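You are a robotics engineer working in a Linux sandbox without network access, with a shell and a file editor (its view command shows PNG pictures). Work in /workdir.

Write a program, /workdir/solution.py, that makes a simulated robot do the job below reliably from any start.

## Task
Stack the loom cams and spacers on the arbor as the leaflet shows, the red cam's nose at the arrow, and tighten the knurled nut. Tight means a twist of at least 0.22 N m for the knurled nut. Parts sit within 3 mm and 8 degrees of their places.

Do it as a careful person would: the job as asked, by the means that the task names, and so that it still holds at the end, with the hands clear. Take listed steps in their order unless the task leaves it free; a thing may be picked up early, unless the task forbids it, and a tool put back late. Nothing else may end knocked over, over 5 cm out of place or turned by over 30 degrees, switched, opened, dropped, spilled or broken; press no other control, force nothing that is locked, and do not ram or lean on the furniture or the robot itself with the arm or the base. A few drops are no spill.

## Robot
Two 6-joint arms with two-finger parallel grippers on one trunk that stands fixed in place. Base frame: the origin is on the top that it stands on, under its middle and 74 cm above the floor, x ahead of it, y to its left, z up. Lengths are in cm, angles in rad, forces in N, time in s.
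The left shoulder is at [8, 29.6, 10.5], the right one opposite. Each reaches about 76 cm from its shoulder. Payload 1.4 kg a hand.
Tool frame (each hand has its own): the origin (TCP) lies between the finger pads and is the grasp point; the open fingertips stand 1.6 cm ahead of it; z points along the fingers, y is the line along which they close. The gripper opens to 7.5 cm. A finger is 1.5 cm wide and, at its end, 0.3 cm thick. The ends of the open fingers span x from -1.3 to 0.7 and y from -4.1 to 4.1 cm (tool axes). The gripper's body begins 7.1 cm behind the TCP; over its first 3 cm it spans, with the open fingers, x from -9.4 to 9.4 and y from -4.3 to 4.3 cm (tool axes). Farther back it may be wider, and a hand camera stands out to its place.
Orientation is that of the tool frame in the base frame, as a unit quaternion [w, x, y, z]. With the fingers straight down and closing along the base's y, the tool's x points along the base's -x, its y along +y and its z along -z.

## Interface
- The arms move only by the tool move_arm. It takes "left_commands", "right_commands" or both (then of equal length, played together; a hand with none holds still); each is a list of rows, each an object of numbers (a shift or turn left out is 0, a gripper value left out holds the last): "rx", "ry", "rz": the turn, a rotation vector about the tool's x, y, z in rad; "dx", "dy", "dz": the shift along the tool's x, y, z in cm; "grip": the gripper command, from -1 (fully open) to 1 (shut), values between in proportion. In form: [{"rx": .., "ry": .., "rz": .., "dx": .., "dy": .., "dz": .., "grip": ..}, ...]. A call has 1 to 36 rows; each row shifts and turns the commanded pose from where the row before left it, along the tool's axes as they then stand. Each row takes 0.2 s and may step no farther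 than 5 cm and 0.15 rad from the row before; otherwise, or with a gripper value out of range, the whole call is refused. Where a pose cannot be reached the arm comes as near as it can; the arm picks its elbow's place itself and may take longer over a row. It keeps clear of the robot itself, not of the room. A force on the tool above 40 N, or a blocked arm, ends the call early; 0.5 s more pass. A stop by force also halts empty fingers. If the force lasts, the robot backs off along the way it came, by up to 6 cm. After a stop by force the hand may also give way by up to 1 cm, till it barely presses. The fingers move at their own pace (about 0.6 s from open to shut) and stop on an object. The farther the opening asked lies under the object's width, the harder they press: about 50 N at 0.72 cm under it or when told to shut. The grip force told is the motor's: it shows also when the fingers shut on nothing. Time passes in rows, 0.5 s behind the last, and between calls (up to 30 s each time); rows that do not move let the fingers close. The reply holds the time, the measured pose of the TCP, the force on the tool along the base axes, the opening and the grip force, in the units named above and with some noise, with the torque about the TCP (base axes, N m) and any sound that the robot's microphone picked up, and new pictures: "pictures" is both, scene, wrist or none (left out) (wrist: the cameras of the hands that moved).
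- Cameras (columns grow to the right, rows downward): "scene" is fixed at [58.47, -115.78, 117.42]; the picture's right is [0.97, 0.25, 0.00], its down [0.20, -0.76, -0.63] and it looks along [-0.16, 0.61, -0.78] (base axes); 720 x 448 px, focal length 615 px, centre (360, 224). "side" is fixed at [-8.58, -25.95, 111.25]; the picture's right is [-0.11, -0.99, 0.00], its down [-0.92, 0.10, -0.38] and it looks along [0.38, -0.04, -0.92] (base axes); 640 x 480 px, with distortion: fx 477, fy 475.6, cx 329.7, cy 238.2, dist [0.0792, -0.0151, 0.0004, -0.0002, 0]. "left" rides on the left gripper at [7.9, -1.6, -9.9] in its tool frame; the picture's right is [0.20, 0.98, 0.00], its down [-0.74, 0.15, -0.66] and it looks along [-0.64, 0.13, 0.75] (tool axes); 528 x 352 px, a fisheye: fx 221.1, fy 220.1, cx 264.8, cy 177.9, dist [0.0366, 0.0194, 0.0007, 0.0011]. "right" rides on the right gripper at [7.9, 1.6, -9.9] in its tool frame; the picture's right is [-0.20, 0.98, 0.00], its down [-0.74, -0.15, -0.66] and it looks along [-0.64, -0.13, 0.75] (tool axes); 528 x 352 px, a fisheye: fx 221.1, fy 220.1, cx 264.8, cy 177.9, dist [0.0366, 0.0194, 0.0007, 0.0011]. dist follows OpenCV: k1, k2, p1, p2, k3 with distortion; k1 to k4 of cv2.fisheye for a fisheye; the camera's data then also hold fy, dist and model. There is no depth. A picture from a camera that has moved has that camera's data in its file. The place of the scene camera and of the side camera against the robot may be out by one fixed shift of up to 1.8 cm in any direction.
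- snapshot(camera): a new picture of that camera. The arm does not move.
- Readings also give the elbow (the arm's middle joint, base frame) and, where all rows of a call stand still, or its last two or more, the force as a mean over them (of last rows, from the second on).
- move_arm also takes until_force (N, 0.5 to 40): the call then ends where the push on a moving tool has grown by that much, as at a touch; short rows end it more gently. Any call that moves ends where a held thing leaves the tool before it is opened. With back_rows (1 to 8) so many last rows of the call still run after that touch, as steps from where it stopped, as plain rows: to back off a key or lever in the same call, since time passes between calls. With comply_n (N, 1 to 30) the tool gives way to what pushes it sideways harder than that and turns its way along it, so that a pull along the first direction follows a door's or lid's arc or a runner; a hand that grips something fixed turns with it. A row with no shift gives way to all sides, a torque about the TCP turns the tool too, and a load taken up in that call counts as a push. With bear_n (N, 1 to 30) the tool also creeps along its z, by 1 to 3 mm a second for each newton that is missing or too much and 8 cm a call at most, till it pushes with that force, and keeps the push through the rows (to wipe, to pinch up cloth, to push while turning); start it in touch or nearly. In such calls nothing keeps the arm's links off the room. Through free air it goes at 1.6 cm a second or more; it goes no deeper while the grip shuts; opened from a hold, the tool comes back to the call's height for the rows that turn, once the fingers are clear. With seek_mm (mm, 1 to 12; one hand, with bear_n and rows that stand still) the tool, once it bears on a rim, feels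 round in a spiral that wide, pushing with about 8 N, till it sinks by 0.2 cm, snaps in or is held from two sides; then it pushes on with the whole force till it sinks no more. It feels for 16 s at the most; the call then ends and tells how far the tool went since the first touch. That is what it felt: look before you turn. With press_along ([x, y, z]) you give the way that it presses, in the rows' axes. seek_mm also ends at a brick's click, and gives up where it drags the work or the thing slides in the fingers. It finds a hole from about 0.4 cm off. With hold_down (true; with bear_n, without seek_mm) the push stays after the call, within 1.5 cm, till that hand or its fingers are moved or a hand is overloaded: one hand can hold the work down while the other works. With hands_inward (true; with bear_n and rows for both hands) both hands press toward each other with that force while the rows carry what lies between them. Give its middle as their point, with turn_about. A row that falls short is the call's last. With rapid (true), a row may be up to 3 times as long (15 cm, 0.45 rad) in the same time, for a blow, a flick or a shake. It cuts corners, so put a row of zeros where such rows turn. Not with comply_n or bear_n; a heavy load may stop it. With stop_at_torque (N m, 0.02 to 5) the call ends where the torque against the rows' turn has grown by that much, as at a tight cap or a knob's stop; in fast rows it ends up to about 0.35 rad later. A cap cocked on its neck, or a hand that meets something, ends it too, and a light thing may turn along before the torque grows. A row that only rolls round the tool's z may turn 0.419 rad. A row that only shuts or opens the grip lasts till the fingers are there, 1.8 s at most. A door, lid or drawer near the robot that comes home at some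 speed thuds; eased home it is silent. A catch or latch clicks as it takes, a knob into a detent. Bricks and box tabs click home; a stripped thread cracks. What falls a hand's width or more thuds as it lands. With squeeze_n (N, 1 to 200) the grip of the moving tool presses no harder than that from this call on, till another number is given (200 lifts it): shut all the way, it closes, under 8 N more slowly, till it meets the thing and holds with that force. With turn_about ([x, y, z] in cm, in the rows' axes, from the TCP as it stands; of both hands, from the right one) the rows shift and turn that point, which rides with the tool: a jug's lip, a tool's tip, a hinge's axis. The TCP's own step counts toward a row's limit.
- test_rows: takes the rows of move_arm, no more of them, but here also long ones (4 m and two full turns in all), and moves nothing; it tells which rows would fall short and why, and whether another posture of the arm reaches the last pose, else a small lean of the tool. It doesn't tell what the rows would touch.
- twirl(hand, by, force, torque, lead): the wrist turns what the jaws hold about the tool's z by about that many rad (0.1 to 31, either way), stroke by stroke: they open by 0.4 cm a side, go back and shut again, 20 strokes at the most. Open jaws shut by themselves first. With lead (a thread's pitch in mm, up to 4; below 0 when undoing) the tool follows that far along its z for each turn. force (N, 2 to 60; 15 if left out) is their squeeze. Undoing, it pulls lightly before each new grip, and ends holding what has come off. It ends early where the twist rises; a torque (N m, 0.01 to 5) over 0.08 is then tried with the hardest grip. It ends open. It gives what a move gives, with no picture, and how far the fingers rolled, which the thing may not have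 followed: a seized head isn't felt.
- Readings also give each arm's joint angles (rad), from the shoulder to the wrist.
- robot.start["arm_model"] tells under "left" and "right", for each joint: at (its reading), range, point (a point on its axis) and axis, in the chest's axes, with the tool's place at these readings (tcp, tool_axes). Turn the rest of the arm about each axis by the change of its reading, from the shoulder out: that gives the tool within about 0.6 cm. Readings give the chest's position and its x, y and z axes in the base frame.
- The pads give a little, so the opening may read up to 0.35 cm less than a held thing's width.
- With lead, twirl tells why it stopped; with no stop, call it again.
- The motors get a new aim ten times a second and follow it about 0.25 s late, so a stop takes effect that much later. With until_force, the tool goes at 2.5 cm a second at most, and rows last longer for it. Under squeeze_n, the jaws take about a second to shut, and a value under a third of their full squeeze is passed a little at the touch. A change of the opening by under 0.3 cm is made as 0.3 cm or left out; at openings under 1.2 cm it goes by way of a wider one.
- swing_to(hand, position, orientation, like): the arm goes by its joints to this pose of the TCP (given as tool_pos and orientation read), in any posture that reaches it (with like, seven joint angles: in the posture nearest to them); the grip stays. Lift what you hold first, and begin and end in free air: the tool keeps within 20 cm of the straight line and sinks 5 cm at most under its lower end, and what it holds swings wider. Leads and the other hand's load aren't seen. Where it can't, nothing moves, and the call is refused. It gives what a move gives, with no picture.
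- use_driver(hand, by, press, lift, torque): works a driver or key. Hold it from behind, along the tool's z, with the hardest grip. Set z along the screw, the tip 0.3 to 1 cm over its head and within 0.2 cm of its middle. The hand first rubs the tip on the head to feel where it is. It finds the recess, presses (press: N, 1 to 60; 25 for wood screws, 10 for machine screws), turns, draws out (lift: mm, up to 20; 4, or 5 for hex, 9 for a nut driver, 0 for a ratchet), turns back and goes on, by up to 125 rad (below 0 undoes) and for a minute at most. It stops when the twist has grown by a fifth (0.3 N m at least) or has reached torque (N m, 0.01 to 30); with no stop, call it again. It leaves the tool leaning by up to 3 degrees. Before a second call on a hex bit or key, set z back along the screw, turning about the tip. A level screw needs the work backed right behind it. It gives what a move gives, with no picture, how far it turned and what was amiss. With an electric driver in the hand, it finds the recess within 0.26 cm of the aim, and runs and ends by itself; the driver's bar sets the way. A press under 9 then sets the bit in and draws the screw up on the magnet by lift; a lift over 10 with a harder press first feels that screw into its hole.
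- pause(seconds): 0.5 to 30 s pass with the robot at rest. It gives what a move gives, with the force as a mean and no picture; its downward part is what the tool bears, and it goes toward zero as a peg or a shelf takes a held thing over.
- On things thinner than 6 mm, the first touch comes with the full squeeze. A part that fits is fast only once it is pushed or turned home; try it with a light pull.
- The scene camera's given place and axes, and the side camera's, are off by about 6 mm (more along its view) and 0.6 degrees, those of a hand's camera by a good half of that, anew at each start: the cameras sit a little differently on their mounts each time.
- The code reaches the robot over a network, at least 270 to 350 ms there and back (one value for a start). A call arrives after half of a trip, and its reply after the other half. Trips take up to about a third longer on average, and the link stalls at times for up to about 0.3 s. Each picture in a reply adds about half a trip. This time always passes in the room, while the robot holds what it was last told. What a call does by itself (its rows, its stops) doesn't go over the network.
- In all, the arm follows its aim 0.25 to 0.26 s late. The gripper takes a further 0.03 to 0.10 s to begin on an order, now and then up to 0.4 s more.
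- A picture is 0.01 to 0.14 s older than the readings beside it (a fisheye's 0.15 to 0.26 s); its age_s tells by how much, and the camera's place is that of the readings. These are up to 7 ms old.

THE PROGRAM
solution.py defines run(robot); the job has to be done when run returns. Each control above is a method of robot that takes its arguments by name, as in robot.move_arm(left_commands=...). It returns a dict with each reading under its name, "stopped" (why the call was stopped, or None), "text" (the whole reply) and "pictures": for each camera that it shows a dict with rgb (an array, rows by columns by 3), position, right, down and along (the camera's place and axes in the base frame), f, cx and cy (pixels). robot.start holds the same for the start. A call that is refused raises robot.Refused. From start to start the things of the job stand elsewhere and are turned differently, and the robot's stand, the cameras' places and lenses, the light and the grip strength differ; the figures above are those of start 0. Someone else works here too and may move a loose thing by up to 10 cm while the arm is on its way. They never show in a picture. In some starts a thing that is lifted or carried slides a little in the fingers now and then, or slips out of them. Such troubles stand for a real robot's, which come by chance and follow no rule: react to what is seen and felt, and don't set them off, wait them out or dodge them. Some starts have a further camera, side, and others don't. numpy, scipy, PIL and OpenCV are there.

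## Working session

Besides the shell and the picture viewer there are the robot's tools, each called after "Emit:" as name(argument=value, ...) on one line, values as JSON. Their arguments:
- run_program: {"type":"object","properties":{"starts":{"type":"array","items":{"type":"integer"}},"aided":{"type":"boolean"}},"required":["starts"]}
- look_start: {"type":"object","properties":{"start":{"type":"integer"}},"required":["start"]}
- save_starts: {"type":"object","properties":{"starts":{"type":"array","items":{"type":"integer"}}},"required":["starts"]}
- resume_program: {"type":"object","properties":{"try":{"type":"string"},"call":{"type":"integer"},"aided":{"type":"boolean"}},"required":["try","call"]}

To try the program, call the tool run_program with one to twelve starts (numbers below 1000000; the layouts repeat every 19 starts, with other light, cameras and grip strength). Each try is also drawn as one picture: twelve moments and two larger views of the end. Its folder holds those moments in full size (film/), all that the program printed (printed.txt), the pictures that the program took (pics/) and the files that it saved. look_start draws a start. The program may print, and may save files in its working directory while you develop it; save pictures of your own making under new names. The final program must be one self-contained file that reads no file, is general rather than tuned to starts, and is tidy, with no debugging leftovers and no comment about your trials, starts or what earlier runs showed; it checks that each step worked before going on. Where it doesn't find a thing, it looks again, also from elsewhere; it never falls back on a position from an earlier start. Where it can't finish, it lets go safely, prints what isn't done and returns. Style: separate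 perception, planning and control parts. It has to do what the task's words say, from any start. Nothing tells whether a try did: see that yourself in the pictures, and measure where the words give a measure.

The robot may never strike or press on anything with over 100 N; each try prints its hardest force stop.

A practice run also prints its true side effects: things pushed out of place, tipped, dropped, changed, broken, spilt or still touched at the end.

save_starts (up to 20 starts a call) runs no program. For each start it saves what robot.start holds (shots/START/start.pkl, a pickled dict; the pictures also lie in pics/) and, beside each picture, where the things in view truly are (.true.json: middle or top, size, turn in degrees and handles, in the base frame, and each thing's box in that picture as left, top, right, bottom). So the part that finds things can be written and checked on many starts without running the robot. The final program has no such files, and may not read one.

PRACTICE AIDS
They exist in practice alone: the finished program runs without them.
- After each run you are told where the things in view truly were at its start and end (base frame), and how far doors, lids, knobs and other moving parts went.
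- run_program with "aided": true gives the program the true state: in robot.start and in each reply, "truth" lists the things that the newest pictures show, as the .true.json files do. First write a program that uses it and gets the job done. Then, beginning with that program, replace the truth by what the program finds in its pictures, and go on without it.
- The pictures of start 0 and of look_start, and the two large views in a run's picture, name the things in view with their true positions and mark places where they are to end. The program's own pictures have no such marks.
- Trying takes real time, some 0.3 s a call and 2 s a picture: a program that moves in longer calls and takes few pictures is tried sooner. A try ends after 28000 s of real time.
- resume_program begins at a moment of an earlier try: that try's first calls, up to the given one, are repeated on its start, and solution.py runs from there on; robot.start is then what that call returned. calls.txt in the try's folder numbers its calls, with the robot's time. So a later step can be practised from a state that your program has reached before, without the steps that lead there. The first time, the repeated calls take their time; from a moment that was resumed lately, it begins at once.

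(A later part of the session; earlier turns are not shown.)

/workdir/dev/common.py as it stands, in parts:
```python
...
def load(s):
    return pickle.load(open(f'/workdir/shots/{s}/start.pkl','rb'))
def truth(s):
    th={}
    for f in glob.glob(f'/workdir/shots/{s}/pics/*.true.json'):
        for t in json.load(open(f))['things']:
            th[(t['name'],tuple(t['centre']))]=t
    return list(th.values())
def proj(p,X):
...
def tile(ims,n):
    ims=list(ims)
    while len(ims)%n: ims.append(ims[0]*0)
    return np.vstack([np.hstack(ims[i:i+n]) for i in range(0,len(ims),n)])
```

```bash
cd /workdir; cat dev/common.py; cat dev/xlib.py; cat dev/vis0.py
```

```text
import pickle, cv2, numpy as np, json, glob
def load(s):
    return pickle.load(open(f'/workdir/shots/{s}/start.pkl','rb'))
def truth(s):
    th={}
    for f in glob.glob(f'/workdir/shots/{s}/pics/*.true.json'):
        for t in json.load(open(f))['things']:
            th[(t['name'],tuple(t['centre']))]=t
    return list(th.values())
def proj(p,X):
    X=np.asarray(X,float); sh=X.shape[:-1]
    R=np.array([p['right'],p['down'],p['along']],float)
    c=(X.reshape(-1,3)-np.array(p['position']))@R.T
    x=c[:,0]/c[:,2]; y=c[:,1]/c[:,2]
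    m=p.get('model')
    if m=='fisheye':
        r=np.hypot(c[:,0],c[:,1]); t=np.arctan2(r,c[:,2]); k=p['dist']
        td=t*(1+k[0]*t**2+k[1]*t**4+k[2]*t**6+k[3]*t**8)
        x=c[:,0]/r*td; y=c[:,1]/r*td
    elif m=='radial':
        k1,k2,p1,p2,k3=p['dist']; r2=x*x+y*y; g=1+k1*r2+k2*r2*r2+k3*r2**3
        x,y=x*g+2*p1*x*y+p2*(r2+2*x*x), y*g+p1*(r2+2*y*y)+2*p2*x*y
    return np.stack([p['f']*x+p['cx'],p.get('fy',p['f'])*y+p['cy']],-1).reshape(sh+(2,))
def tile(ims,n):
    ims=list(ims)
    while len(ims)%n: ims.append(ims[0]*0)
    return np.vstack([np.hstack(ims[i:i+n]) for i in range(0,len(ims),n)])
import numpy as np, cv2, pickle, time
from scipy.spatial.transform import Rotation as Rot
np.set_printoptions(precision=2, suppress=True, linewidth=200)
def T_of(r,h):
    q=r[h+'_orientation']; T=np.eye(4); T[:3,:3]=Rot.from_quat([q[1],q[2],q[3],q[0]]).as_matrix(); T[:3,3]=r[h+'_tool_pos']; return T
def down(x,y,z,yaw=0,pitch=0):
    T=np.eye(4); T[:3,:3]=Rot.from_euler('z',yaw,degrees=True).as_matrix()@np.diag([-1.,1,-1])@Rot.from_euler('y',pitch,degrees=True).as_matrix(); T[:3,3]=x,y,z; return T
class X:
    def __init__(s,robot):
        s.robot=robot; s.last=robot.start; s.cmd={h:T_of(robot.start,h) for h in('left','right')}; s.log=[('start',None,robot.start,dict(s.cmd))]
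    def call(s,name,tag='',**k):
        r=getattr(s.robot,name)(**k)
        if 'left_tool_pos' in r: s.last=r
        s.log.append((name+':'+tag,k,r,dict(s.cmd))); return r
    def rows(s,h,T,step=2.0,rstep=.12):
        A=s.cmd[h]; d=T[:3,3]-A[:3,3]; w=Rot.from_matrix(A[:3,:3].T@T[:3,:3]).as_rotvec()
        n=max(1,int(np.ceil(max(np.linalg.norm(d)/step,np.linalg.norm(w)/rstep)))); out=[]
        for i in range(n):
            R=A[:3,:3]@Rot.from_rotvec(w*i/n).as_matrix(); e=R.T@d/n
            out.append(dict(dx=e[0],dy=e[1],dz=e[2],rx=w[0]/n,ry=w[1]/n,rz=w[2]/n))
        return [{k:float(v) for k,v in r.items()} for r in out]
    def go(s,h,T,step=2.0,rest=0,tag='',grip=None,**k):
        rows=s.rows(h,T,step)+[dict(dx=0.)]*rest
        if grip is not None: rows[0]['grip']=grip
        s.cmd[h]=T.copy()
        for i in range(0,len(rows),36):
            r=s.call('move_arm',tag,**{h+'_commands':rows[i:i+36]},**k)
        s.show(h,tag); return r
    def show(s,h,tag=''):
        r=s.last; M=T_of(r,h); T=s.cmd[h]
        print(len(s.log)-1,tag,h,'t',r['t'],'pos',M[:3,3],'err',M[:3,3]-T[:3,3],'rot',np.degrees(Rot.from_matrix(M[:3,:3]@T[:3,:3].T).as_rotvec()),'F',r[h+'_force'],r[h+'_ft_torque'],'w',r[h+'_gripper_width'],r[h+'_gripper_force'],'q',r[h+'_joint angles'],r['stopped'] or '')
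    def snap(s,c,tag=''): return s.call('snapshot',tag,camera=c)
    def save(s): pickle.dump(s.log,open('log.pkl','wb'))
def rotm(w):
    return cv2.Rodrigues(np.asarray(w,float))[0]
def rotv(R):
    return Rot.from_matrix(R).as_rotvec()
class Kin:
    J=[0,1,3,4,5,6]
    def __init__(s,start,h):
        m=start['arm_model'][h]; c=np.array(start['chest position'])
        s.q0=np.array(m['at'])[s.J]; s.lim=np.array(m['range'])[s.J]; s.p=np.array(m['point'])[s.J]+c
        s.a=np.array(m['axis'])[s.J]; s.a/=np.linalg.norm(s.a,axis=1)[:,None]
        s.T0=np.eye(4); s.T0[:3,:3]=Rot.from_matrix(np.array(m['tool_axes']).T).as_matrix(); s.T0[:3,3]=np.array(m['tcp'])+c
    def fk(s,q,jac=False):
        R=np.eye(3); t=np.zeros(3); A=[];P=[]
        for i in range(6):
            a=R@s.a[i]; p=R@s.p[i]+t; A.append(a);P.append(p)
            Q=rotm(a*(q[i]-s.q0[i])); R=Q@R; t=Q@(t-p)+p
        T=np.eye(4); T[:3,:3]=R@s.T0[:3,:3]; T[:3,3]=R@s.T0[:3,3]+t
        if not jac: return T
        A=np.array(A); return T,np.vstack([np.cross(A,T[:3,3]-np.array(P)).T,A.T])
    def ik(s,T,q=None):
        if q is None:
            w=T[:3,3]-4.5*T[:3,0]-17*T[:3,2]-s.p[0]; az=np.arctan2(w[1],w[0]); yaw=np.arctan2(-T[1,0],-T[0,0])
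            q=np.array([az*s.a[0,2],.3,1.5,1.3,1.57,-((yaw-az+np.pi)%(2*np.pi)-np.pi)*-np.sign(s.a[5,2])])
        q=np.array(q,float)
        for it in range(40):
            M,J=s.fk(q,True); e=np.r_[T[:3,3]-M[:3,3],rotv(T[:3,:3]@M[:3,:3].T)]
            if np.abs(e).max()<1e-6: return q
            d=np.linalg.lstsq(J,e,rcond=None)[0]; q+=d*min(1,.4/np.abs(d).max())
        return None
    def ok(s,q,m=.03): return q is not None and np.all(q>s.lim[:,0]+m) and np.all(q<s.lim[:,1]-m)
def _init(s,robot,_o=X.__init__):
    _o(s,robot)
    try: s.kin={h:Kin(robot.start,h) for h in('left','right')}
    except KeyError: pass
X.__init__=_init
def q_of(r,h): return np.array(r[h+'_joint angles'])[Kin.J]
def jgo(s,h,T,rest=2,tag='',step=3.,grip=None,**k):
    K=s.kin[h]; qa=K.ik(s.cmd[h],q_of(s.last,h)); qb=K.ik(T)
    if not K.ok(qb): print('unreachable',tag,T[:3,3],qb); return None
    n=max(1,int(np.ceil(max(np.linalg.norm(T[:3,3]-s.cmd[h][:3,3])/step,np.abs(qb-qa).max()/.08)))); rows=[]
    for i in range(1,n+1):
        B=K.fk(qa+(qb-qa)*i/n); rows+=s.rows(h,B,4.9,.149); s.cmd[h]=B
    rows+=[dict(dx=0.)]*rest
    if grip is not None: rows[0]['grip']=grip
    for i in range(0,len(rows),36): r=s.call('move_arm',tag,**{h+'_commands':rows[i:i+36]},**k)
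    if 'out of reach' in r['text']: print('SHORT',[l for l in r['text'].split('\n') if 'reach' in l])
    s.show(h,tag); return r
X.jgo=jgo
# measuring rig: parametric edge models and bundle adjustment
import sys,os; sys.path.insert(0,'/workdir/dev')
from common import *
from xlib import rotm,rotv,T_of,Kin,q_of
from scipy.ndimage import gaussian_filter1d
from scipy.optimize import least_squares
CH=dict(red=(1,-.5,-.5),green=(-.5,1,-.5),blue=(-.5,-.5,1),yellow=(.5,.5,-1),brass=(.8,.2,-1),plate=(-1.6,1.3,.3),white=(.6,.1,.3),dark=(-.33,-.33,-.33))
D0=dict(R=2.25,rn=1.15,dn=3.5,hole=.8,so=1.7,si=1.05,co=2.1,ci=1.05,L=8.5,Wd=5.5,pz=1.2,lx=3.6,ly0=-5.3,ly1=-3.6,a0=5.1,a1=6.5,a2=8.2,aw=.5,ah=1.3,fl=2.6,fz=1.5,bx=7.1,by=4.1,br=.5,bz=1.5,sr=.5,tz=14.,tr=.4,sq=.7,qz=11.8)
def circle(r,z,n,c=(0,0),sgn=1):
    a=np.arange(n)*2*np.pi/n; O=np.c_[np.cos(a),np.sin(a),0*a]
    return O*r+[c[0],c[1],z],O*sgn,np.c_[-O[:,1],O[:,0],0*a]
def poly(V,z,ns,sgn=1):
    V=np.array(V,float);P=[];O=[];T=[]
    for a,b,n in zip(V,np.roll(V,-1,0),ns):
        if n==0: continue
        t=(b-a)/np.linalg.norm(b-a); s=(np.arange(n)+1.)/(n+1)
        P.append(np.c_[a+s[:,None]*(b-a),np.full(n,z)]); T.append(np.tile([*t,0],(n,1))); O.append(np.tile([t[1]*sgn,-t[0]*sgn,0],(n,1)))
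    return np.vstack(P),np.vstack(O),np.vstack(T)
def egg(D,z):
    b=np.arccos((D['R']-D['rn'])/D['dn'])
    a1=np.linspace(b,2*np.pi-b,32); a2=np.linspace(-b,b,12); s=np.arange(1,10)/10
    u=lambda a:np.c_[np.cos(a),np.sin(a),0*a]
    O=np.vstack([u(a1),u(a2),u(s*0+b),u(s*0-b)]); f=np.r_[a1*0,a2*0+1,s,s]
    P=O*(D['R']+f*(D['rn']-D['R']))[:,None]+np.c_[f*D['dn'],0*f,0*f+z]
    return P,O,np.c_[-O[:,1],O[:,0],0*f]
def sil(E,eye,h):
    P,O,T=E; P=P.copy(); P[((eye-P)*O).sum(1)>0,2]-=h; return P,O,T
def shape(kind,D,eye):
    if kind in('red','green','blue','yellow'):
        h=D['hole']; return [(egg(D,1.2),kind),(poly([(h,h),(-h,h),(-h,-h),(h,-h)],1.2,[4]*4,-1),kind)]
    if kind=='spacer': return [(sil(circle(D['so'],1.2,40),eye,1.2),'brass')]
    if kind=='collar': return [(sil(circle(D['co'],1.,40),eye,1.),'dark')]
    if kind=='plate':
        L,W,z=D['L'],D['Wd'],D['pz']
        out=[(sil(poly([(L,W),(-L,W),(-L,-W),(L,-W)],z,[30,20,30,20]),eye,z),'plate'),
         (poly([(D['lx'],D['ly1']),(-D['lx'],D['ly1']),(-D['lx'],D['ly0']),(D['lx'],D['ly0'])],z,[16,4,0,4]),'white'),
         (poly([(D['a0'],-D['aw']),(D['a1'],-D['aw']),(D['a1'],-D['ah']),(D['a2'],0),(D['a1'],D['ah']),(D['a1'],D['aw']),(D['a0'],D['aw'])],z,[3,1,6,6,1,3,2]),'white'),
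         (circle(D['fl'],D['fz'],32,sgn=-1),'plate')]
        for sx in(1,-1):
            for sy in(1,-1): out.append((circle(D['br'],D['bz'],10,(sx*D['bx'],sy*D['by']),-1),'plate'))
        return out
def edges(kind,D,eye):
    S=shape(kind,D,eye)
    return [np.vstack([s[0][i] for s in S]) for i in range(3)]+[np.vstack([np.tile(CH[s[1]],(len(s[0][0]),1)) for s in S])]
def camT(p):
    T=np.eye(4); U,_,V=np.linalg.svd(np.array([p['right'],p['down'],p['along']]).T); T[:3,:3]=U@V; T[:3,3]=p['position']; return T
def withT(p,T):
    q=dict(p); q['right'],q['down'],q['along']=T[:3,:3].T; q['position']=T[:3,3]; return q
def ap(T,P): return P@T[:3,:3].T+T[:3,3]
def flat(x,y,a,z=0):
    T=np.eye(4); T[:3,:3]=rotm([0,0,a]); T[:3,3]=x,y,z; return T
def inc(T,x):
    S=T.copy(); S[:3,:3]=rotm(x[:3])@T[:3,:3]; S[:3,3]+=x[3:]; return S
def prep(p):
    im=p['rgb'].astype(np.float32); g=np.median(im[20:130,150:380].reshape(-1,3),0); im=im/g
    dark=(cv2.GaussianBlur(im,(0,0),1).max(2)<.5).astype(np.uint8); dark=cv2.morphologyEx(dark,cv2.MORPH_OPEN,np.ones((3,3)))
    n,l=cv2.connectedComponents(dark); m=np.isin(l,[k for k in set(l[340,200:330])|set(l[[0,0,-1,-1],[0,-1,0,-1]]) if k])
    return im**float(os.environ.get("GAM",1)),cv2.dilate(m.astype(np.uint8),np.ones((7,7)))
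def measure(p,im,mask,To,kind,D,reach):
    eye=ap(np.linalg.inv(To),p['position']); P,O,T,W=edges(kind,D,eye)
    u=proj(p,ap(To,P)); t=proj(p,ap(To,P+.01*T))-u; o=proj(p,ap(To,P+.01*O))-u
    n=np.c_[t[:,1],-t[:,0]]; n/=np.linalg.norm(n,axis=1)[:,None]; n*=np.sign((n*o).sum(1))[:,None]; t=np.c_[-n[:,1],n[:,0]]
    s=np.arange(-reach-3,reach+3.01,.5); prof=0
    for k in(-1,0,1):
        g=(u[:,None]+s[None,:,None]*n[:,None]+k*t[:,None]).astype(np.float32); prof=prof+cv2.remap(im,g[...,0],g[...,1],cv2.INTER_LINEAR)/3
    f=(prof*W[:,None]).sum(2); d=-gaussian_filter1d(f,1.6,axis=1,order=1)*2
    sc=d*np.exp(-.5*(s/reach)**2); sc[:,:6]=sc[:,-6:]=-9; k=sc.argmax(1); i=np.arange(len(k))
    for _ in range(2): k=k+(d[i,k+1]>d[i,k]).astype(int)-(d[i,k-1]>d[i,k]).astype(int)
    a,b,c=d[i,k-1],d[i,k],d[i,k+1]; off=s[k]+.5*np.clip(.5*(a-c)/np.minimum(a-2*b+c,-1e-6),-1,1)
    ui=np.round(u).astype(int); ins=(ui[:,0]>5)&(ui[:,0]<im.shape[1]-6)&(ui[:,1]>5)&(ui[:,1]<im.shape[0]-6)
    ok=ins&(b>.025); ok[ins]&=mask[ui[ins,1],ui[ins,0]]==0
    ray=ap(To,P)-p['position']; ok&=ray@p['along']/np.linalg.norm(ray,axis=1)>.35; ok&=-ray[:,2]/np.linalg.norm(ray,axis=1)>.4
    return ok,u+off[:,None]*n,n,eye
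def resid(p,To,kind,D,m):
    ok,f,n,eye=m; P=edges(kind,D,eye)[0]
    return ((proj(p,ap(To,P[ok]))-f[ok])*n[ok]).sum(1)
def fitcam(p,im,mask,objs,D,T,reaches=(14,10,7,5,3,2)):
    for reach in reaches:
        q=withT(p,T); M=[measure(q,im,mask,To,k,D,reach) for k,To in objs]
        PP=np.vstack([ap(To,edges(k,D,m[3])[0][m[0]]) for (k,To),m in zip(objs,M)]); F=np.vstack([m[1][m[0]] for m in M]); N=np.vstack([m[2][m[0]] for m in M])
        T0=camT(p)
        f=lambda x:np.r_[((proj(withT(p,inc(T,x)),PP)-F)*N).sum(1),(T[:3,3]+x[3:]-T0[:3,3])*reach*.2]
        r=least_squares(f,np.zeros(6),loss='cauchy',f_scale=reach/4); T=inc(T,r.x)
    e=np.abs(r.fun[:-3]); return T,np.median(e),(e<1).sum(),len(e)
def draw(p,objs,D,scale=2):
    im=cv2.resize(p['rgb'][:,:,::-1],None,fx=scale,fy=scale,interpolation=cv2.INTER_CUBIC)
    for k,To in objs:
        for u in proj(p,ap(To,edges(k,D,ap(np.linalg.inv(To),p['position']))[0])):
            x,y=np.round((u+.5)*scale-.5).astype(int)
            if 0<=x<im.shape[1] and 0<=y<im.shape[0]: im[y,x]=(255,0,255)
    return im
def camobj(k,x,y,a):
    a=np.radians(a); return k,flat(x-1.2*np.cos(a),y-1.2*np.sin(a),a)
```

```bash
cd /workdir; export OMP_NUM_THREADS=1 OPENBLAS_NUM_THREADS=1; cat > /tmp/t.py <<'E'
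import sys; sys.path.insert(0,'dev')
from common import *
import pickle
ims=[]
for s in (0,1,4,6):
    st=load(s); ims.append(st['pictures']['scene']['rgb'][:,:,::-1])
cv2.imwrite('v/a.png',tile(ims,2))
log=pickle.load(open('runs/004_start5/log.pkl','rb'))
ims=[]
for i,(n,k,r,c) in enumerate(log):
    for cam,p in r.get('pictures',{}).items():
        if cam in('left','right'): ims.append((i,cam,p['rgb'][:,:,::-1]))
print([(i,c) for i,c,_ in ims])
cv2.imwrite('v/b.png',tile([x[2] for x in ims[2:20:2]],3))
st=load(0); print({k:(v if not isinstance(v,dict) else list(v)) for k,v in st.items() if k!='text'})
print({k:v for k,v in st['pictures']['left'].items() if k!='rgb'})
print({k:v for k,v in st['pictures']['side'].items() if k!='rgb'})
print({k:v for k,v in st['pictures']['scene'].items() if k!='rgb'})
for t in truth(0): print(t)
E
python /tmp/t.py
```

```text
[(0, 'right'), (0, 'left'), (1, 'left'), (2, 'left'), (3, 'left'), (4, 'left'), (5, 'left'), (6, 'left'), (7, 'left'), (8, 'left'), (9, 'left'), (10, 'left'), (11, 'left'), (12, 'left'), (13, 'left'), (14, 'left'), (15, 'left'), (16, 'left'), (17, 'left'), (18, 'left'), (19, 'left'), (20, 'left'), (21, 'right'), (22, 'right'), (23, 'right'), (24, 'right'), (25, 'right'), (26, 'right'), (27, 'right'), (28, 'right'), (29, 'right'), (30, 'right'), (31, 'right'), (32, 'right'), (33, 'right'), (72, 'right'), (74, 'right'), (78, 'right'), (82, 'right'), (86, 'right'), (90, 'right'), (93, 'left'), (94, 'left')]
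{'stopped': None, 't': 0.0, 'left_tool_pos': [29.96, 24.33, 14.43], 'left_orientation': [-0.005, 0.003, 1.0, -0.004], 'left_force': [-0.7, -0.1, 0.0], 'left_ft_torque': [0.01, 0.01, 0.02], 'left_gripper_width': 7.5, 'left_gripper_force': 0.1, 'left_joint angles': [0.192, 0.075, 0.0, 1.672, 1.403, 1.56, 0.187], 'left_elbow': [9.91, 29.2, 36.81], 'right_tool_pos': [18.74, -63.05, 11.52], 'right_orientation': [-0.003, 0.011, 1.0, -0.002], 'right_force': [-0.3, 0.3, -0.5], 'right_ft_torque': [-0.02, 0.03, 0.02], 'right_gripper_width': 7.5, 'right_gripper_force': 0.0, 'right_joint angles': [-1.089, 0.391, 0.0, 1.396, 1.354, 1.578, -1.07], 'right_elbow': [11.59, -40.7, 34.91], 'chest position': [-0.01, -0.0, 10.48], 'chest axes': [[1.0, 0.0, 0.0], [0.0, 1.0, 0.0], [0.0, 0.0, 1.0]], 'pictures': ['scene', 'right', 'left', 'side'], 'arm_model': ['left', 'right']}
{'position': array([22.23, 22.86, 24.49]), 'right': array([-0.1984,  0.9801, -0.0075]), 'down': array([0.7456, 0.1559, 0.6479]), 'along': array([ 0.6362,  0.1229, -0.7617]), 'f': 221.1, 'cx': 264.8, 'cy': 177.9, 'fy': 220.1, 'dist': array([0.0366, 0.0194, 0.0007, 0.0011]), 'model': 'fisheye', 'age_s': 0.185}
{'position': array([ -8.58, -25.95, 111.25]), 'right': array([-0.1134, -0.9935,  0.    ]), 'down': array([-0.9182,  0.1048, -0.382 ]), 'along': array([ 0.3795, -0.0433, -0.9242]), 'f': 477.0, 'cx': 329.7, 'cy': 238.2, 'fy': 475.6, 'dist': array([ 0.0792, -0.0151,  0.0004, -0.0002,  0.    ]), 'model': 'radial', 'age_s': 0.089}
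{'position': array([  58.47, -115.78,  117.42]), 'right': array([0.9677, 0.2521, 0.    ]), 'down': array([ 0.1967, -0.755 , -0.6255]), 'along': array([-0.1577,  0.6053, -0.7802]), 'f': 615.4, 'cx': 360.0, 'cy': 224.0, 'age_s': 0.087}
{'name': 'loom cam', 'centre': [31.9, -8.1, 0.6], 'size': [7.0, 4.6, 1.2], 'yaw': 159.0, 'tilt': 0, 'foot_top_z': [0.0, 1.2], 'box': [19, 34, 65, 99]}
{'name': 'cam spacer', 'centre': [14.4, -23.7, 0.6], 'size': [3.4, 3.4, 1.2], 'yaw': -11.0, 'tilt': 0, 'foot_top_z': [0.0, 1.2]}
{'name': 'loom cam', 'centre': [41.2, -61.2, 0.6], 'size': [7.0, 4.6, 1.2], 'yaw': -150.0, 'tilt': 0, 'foot_top_z': [0.0, 1.2]}
{'name': 'cam spacer', 'centre': [30.6, 6.9, 0.6], 'size': [3.4, 3.4, 1.2], 'yaw': 32.0, 'tilt': 0, 'foot_top_z': [0.0, 1.2], 'box': [106, 47, 143, 85]}
{'name': 'loom cam', 'centre': [15.4, -8.0, 0.6], 'size': [7.0, 4.6, 1.2], 'yaw': -93.0, 'tilt': 0, 'foot_top_z': [0.0, 1.2]}
{'name': 'cam spacer', 'centre': [27.5, -41.7, 0.6], 'size': [3.4, 3.4, 1.2], 'yaw': -22.0, 'tilt': 0, 'foot_top_z': [0.0, 1.2]}
{'name': 'loom cam', 'centre': [52.4, -32.3, 0.6], 'size': [7.0, 4.6, 1.2], 'yaw': 149.0, 'tilt': 0, 'foot_top_z': [0.0, 1.2], 'box': [-7, 138, 12, 165]}
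{'name': 'thrust collar', 'centre': [67.6, -38.6, 0.5], 'size': [4.2, 4.2, 1.0], 'yaw': -156.0, 'tilt': 0, 'foot_top_z': [0.0, 1.0], 'box': [9, 184, 22, 197]}
{'name': 'knurled nut', 'centre': [62.8, -45.4, 0.9], 'size': [3.5, 3.5, 1.8], 'yaw': 67.0, 'tilt': 0, 'foot_top_z': [0.0, 1.8], 'box': [-7, 169, -2, 181]}
{'name': 'cam leaflet', 'centre': [61.1, -5.9, 13.3], 'size': [42.0, 19.3, 26.5], 'yaw': -41.0, 'tilt': 0, 'foot_top_z': [0.0, 26.5], 'box': [32, 110, 188, 381]}
```

View /workdir/v/a.png

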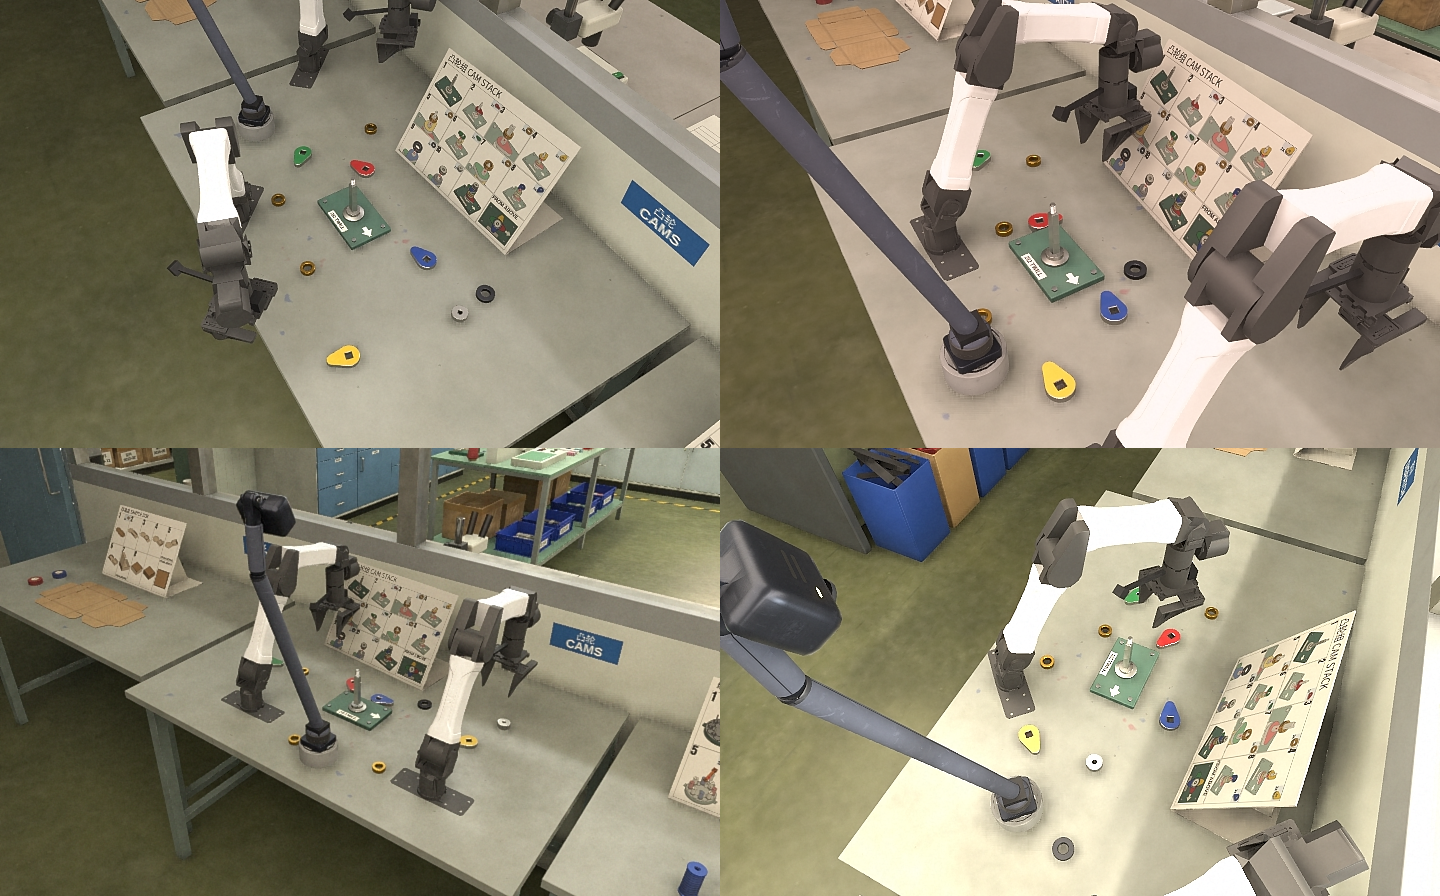

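View /workdir/v/b.png

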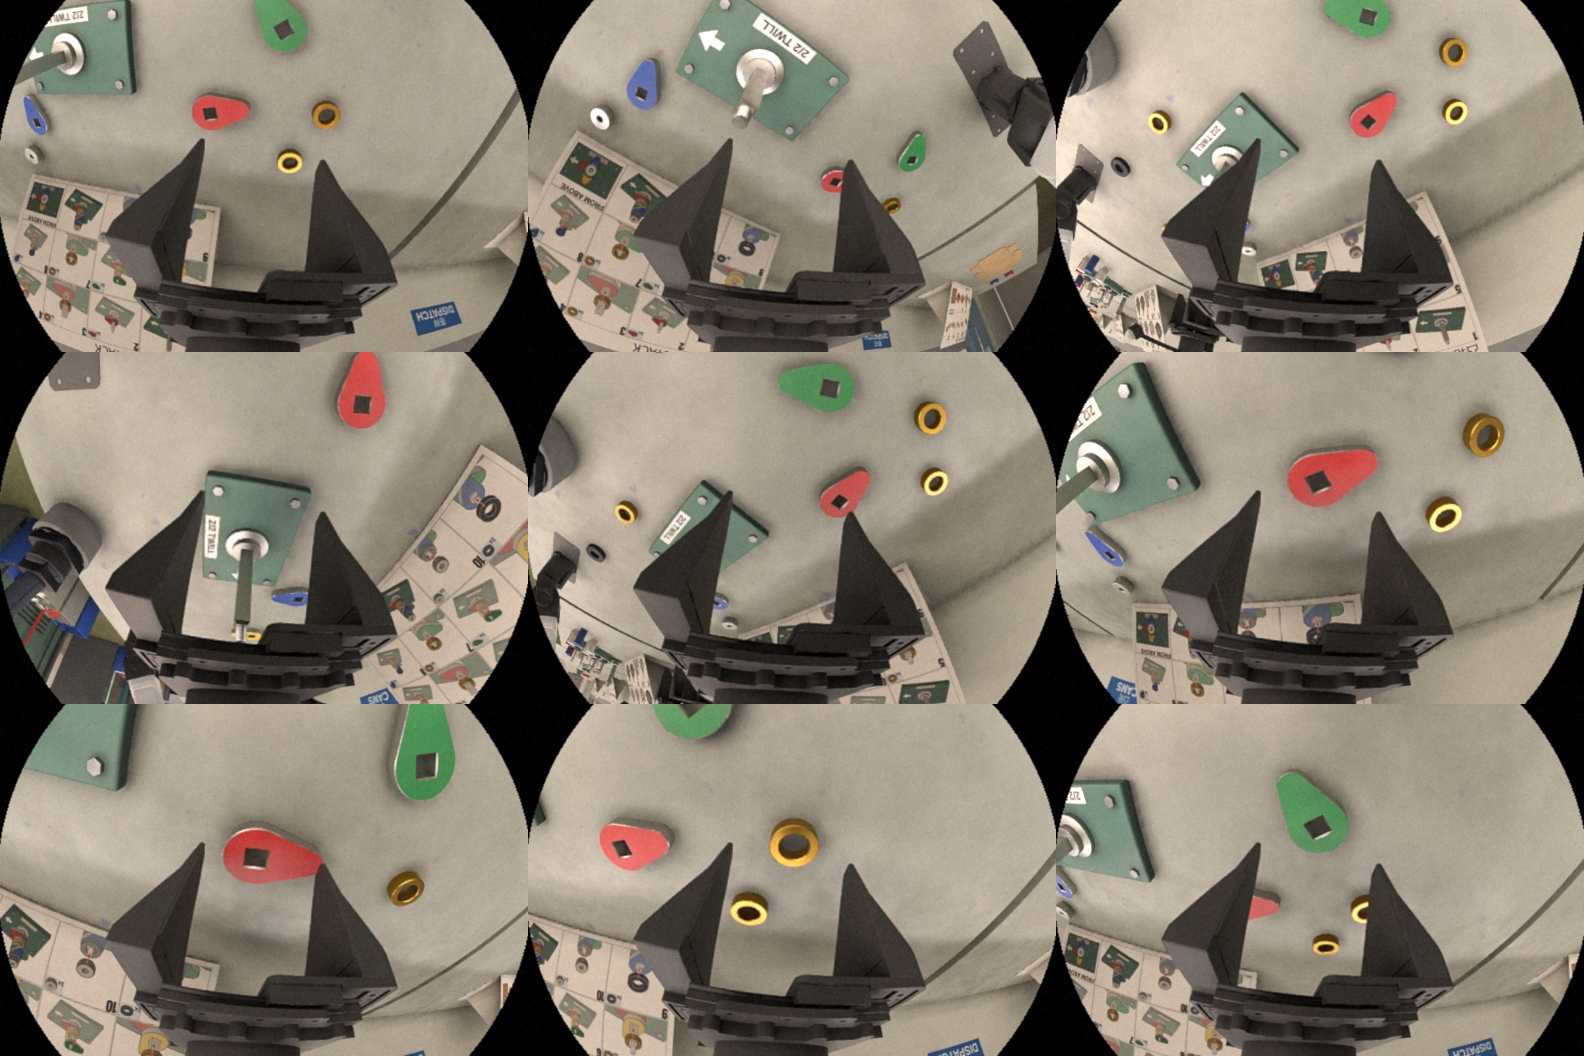

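```bash
cd /workdir; export OMP_NUM_THREADS=1 OPENBLAS_NUM_THREADS=1; cat > /tmp/t.py <<'E'
import sys; sys.path.insert(0,'dev')
from common import *
import pickle
log=pickle.load(open('runs/004_start5/log.pkl','rb'))
T=truth(5)
out=[]
for name in ('knurled nut','thrust collar','cam spacer'):
    c=[]
    for i,(n,k,r,cm) in enumerate(log[:34]):
        for cam,p in r.get('pictures',{}).items():
            if cam not in('left','right'): continue
            for t in T:
                if t['name']!=name: continue
                d=np.linalg.norm(np.array(t['centre'])-p['position']); u=proj(p,t['centre'])
                if 50<u[0]<480 and 35<u[1]<230: c.append((d,i,p,u))
    c.sort(key=lambda x:x[0])
    for d,i,p,u in c[:5]:
        im=cv2.getRectSubPix(p['rgb'][:,:,::-1].copy(),(90,90),tuple(u)); im=cv2.resize(im,(300,300),interpolation=cv2.INTER_CUBIC)
        cv2.putText(im,f'{i} d{d:.0f}',(3,15),0,.5,(0,0,255)); out.append(im)
cv2.imwrite('v/a.png',tile(out,5))
ims=[]
for s in (1,2):
  for h in('left','right'):
    im=load(s)['pictures'][h]['rgb'][100:352,80:450,::-1].astype(float); ims.append(cv2.resize((255*(im/255)**.6).astype(np.uint8),None,fx=2,fy=2,interpolation=cv2.INTER_CUBIC))
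cv2.imwrite('v/b.png',tile(ims,2))
E
python /tmp/t.py
```

```text
(no output)
```

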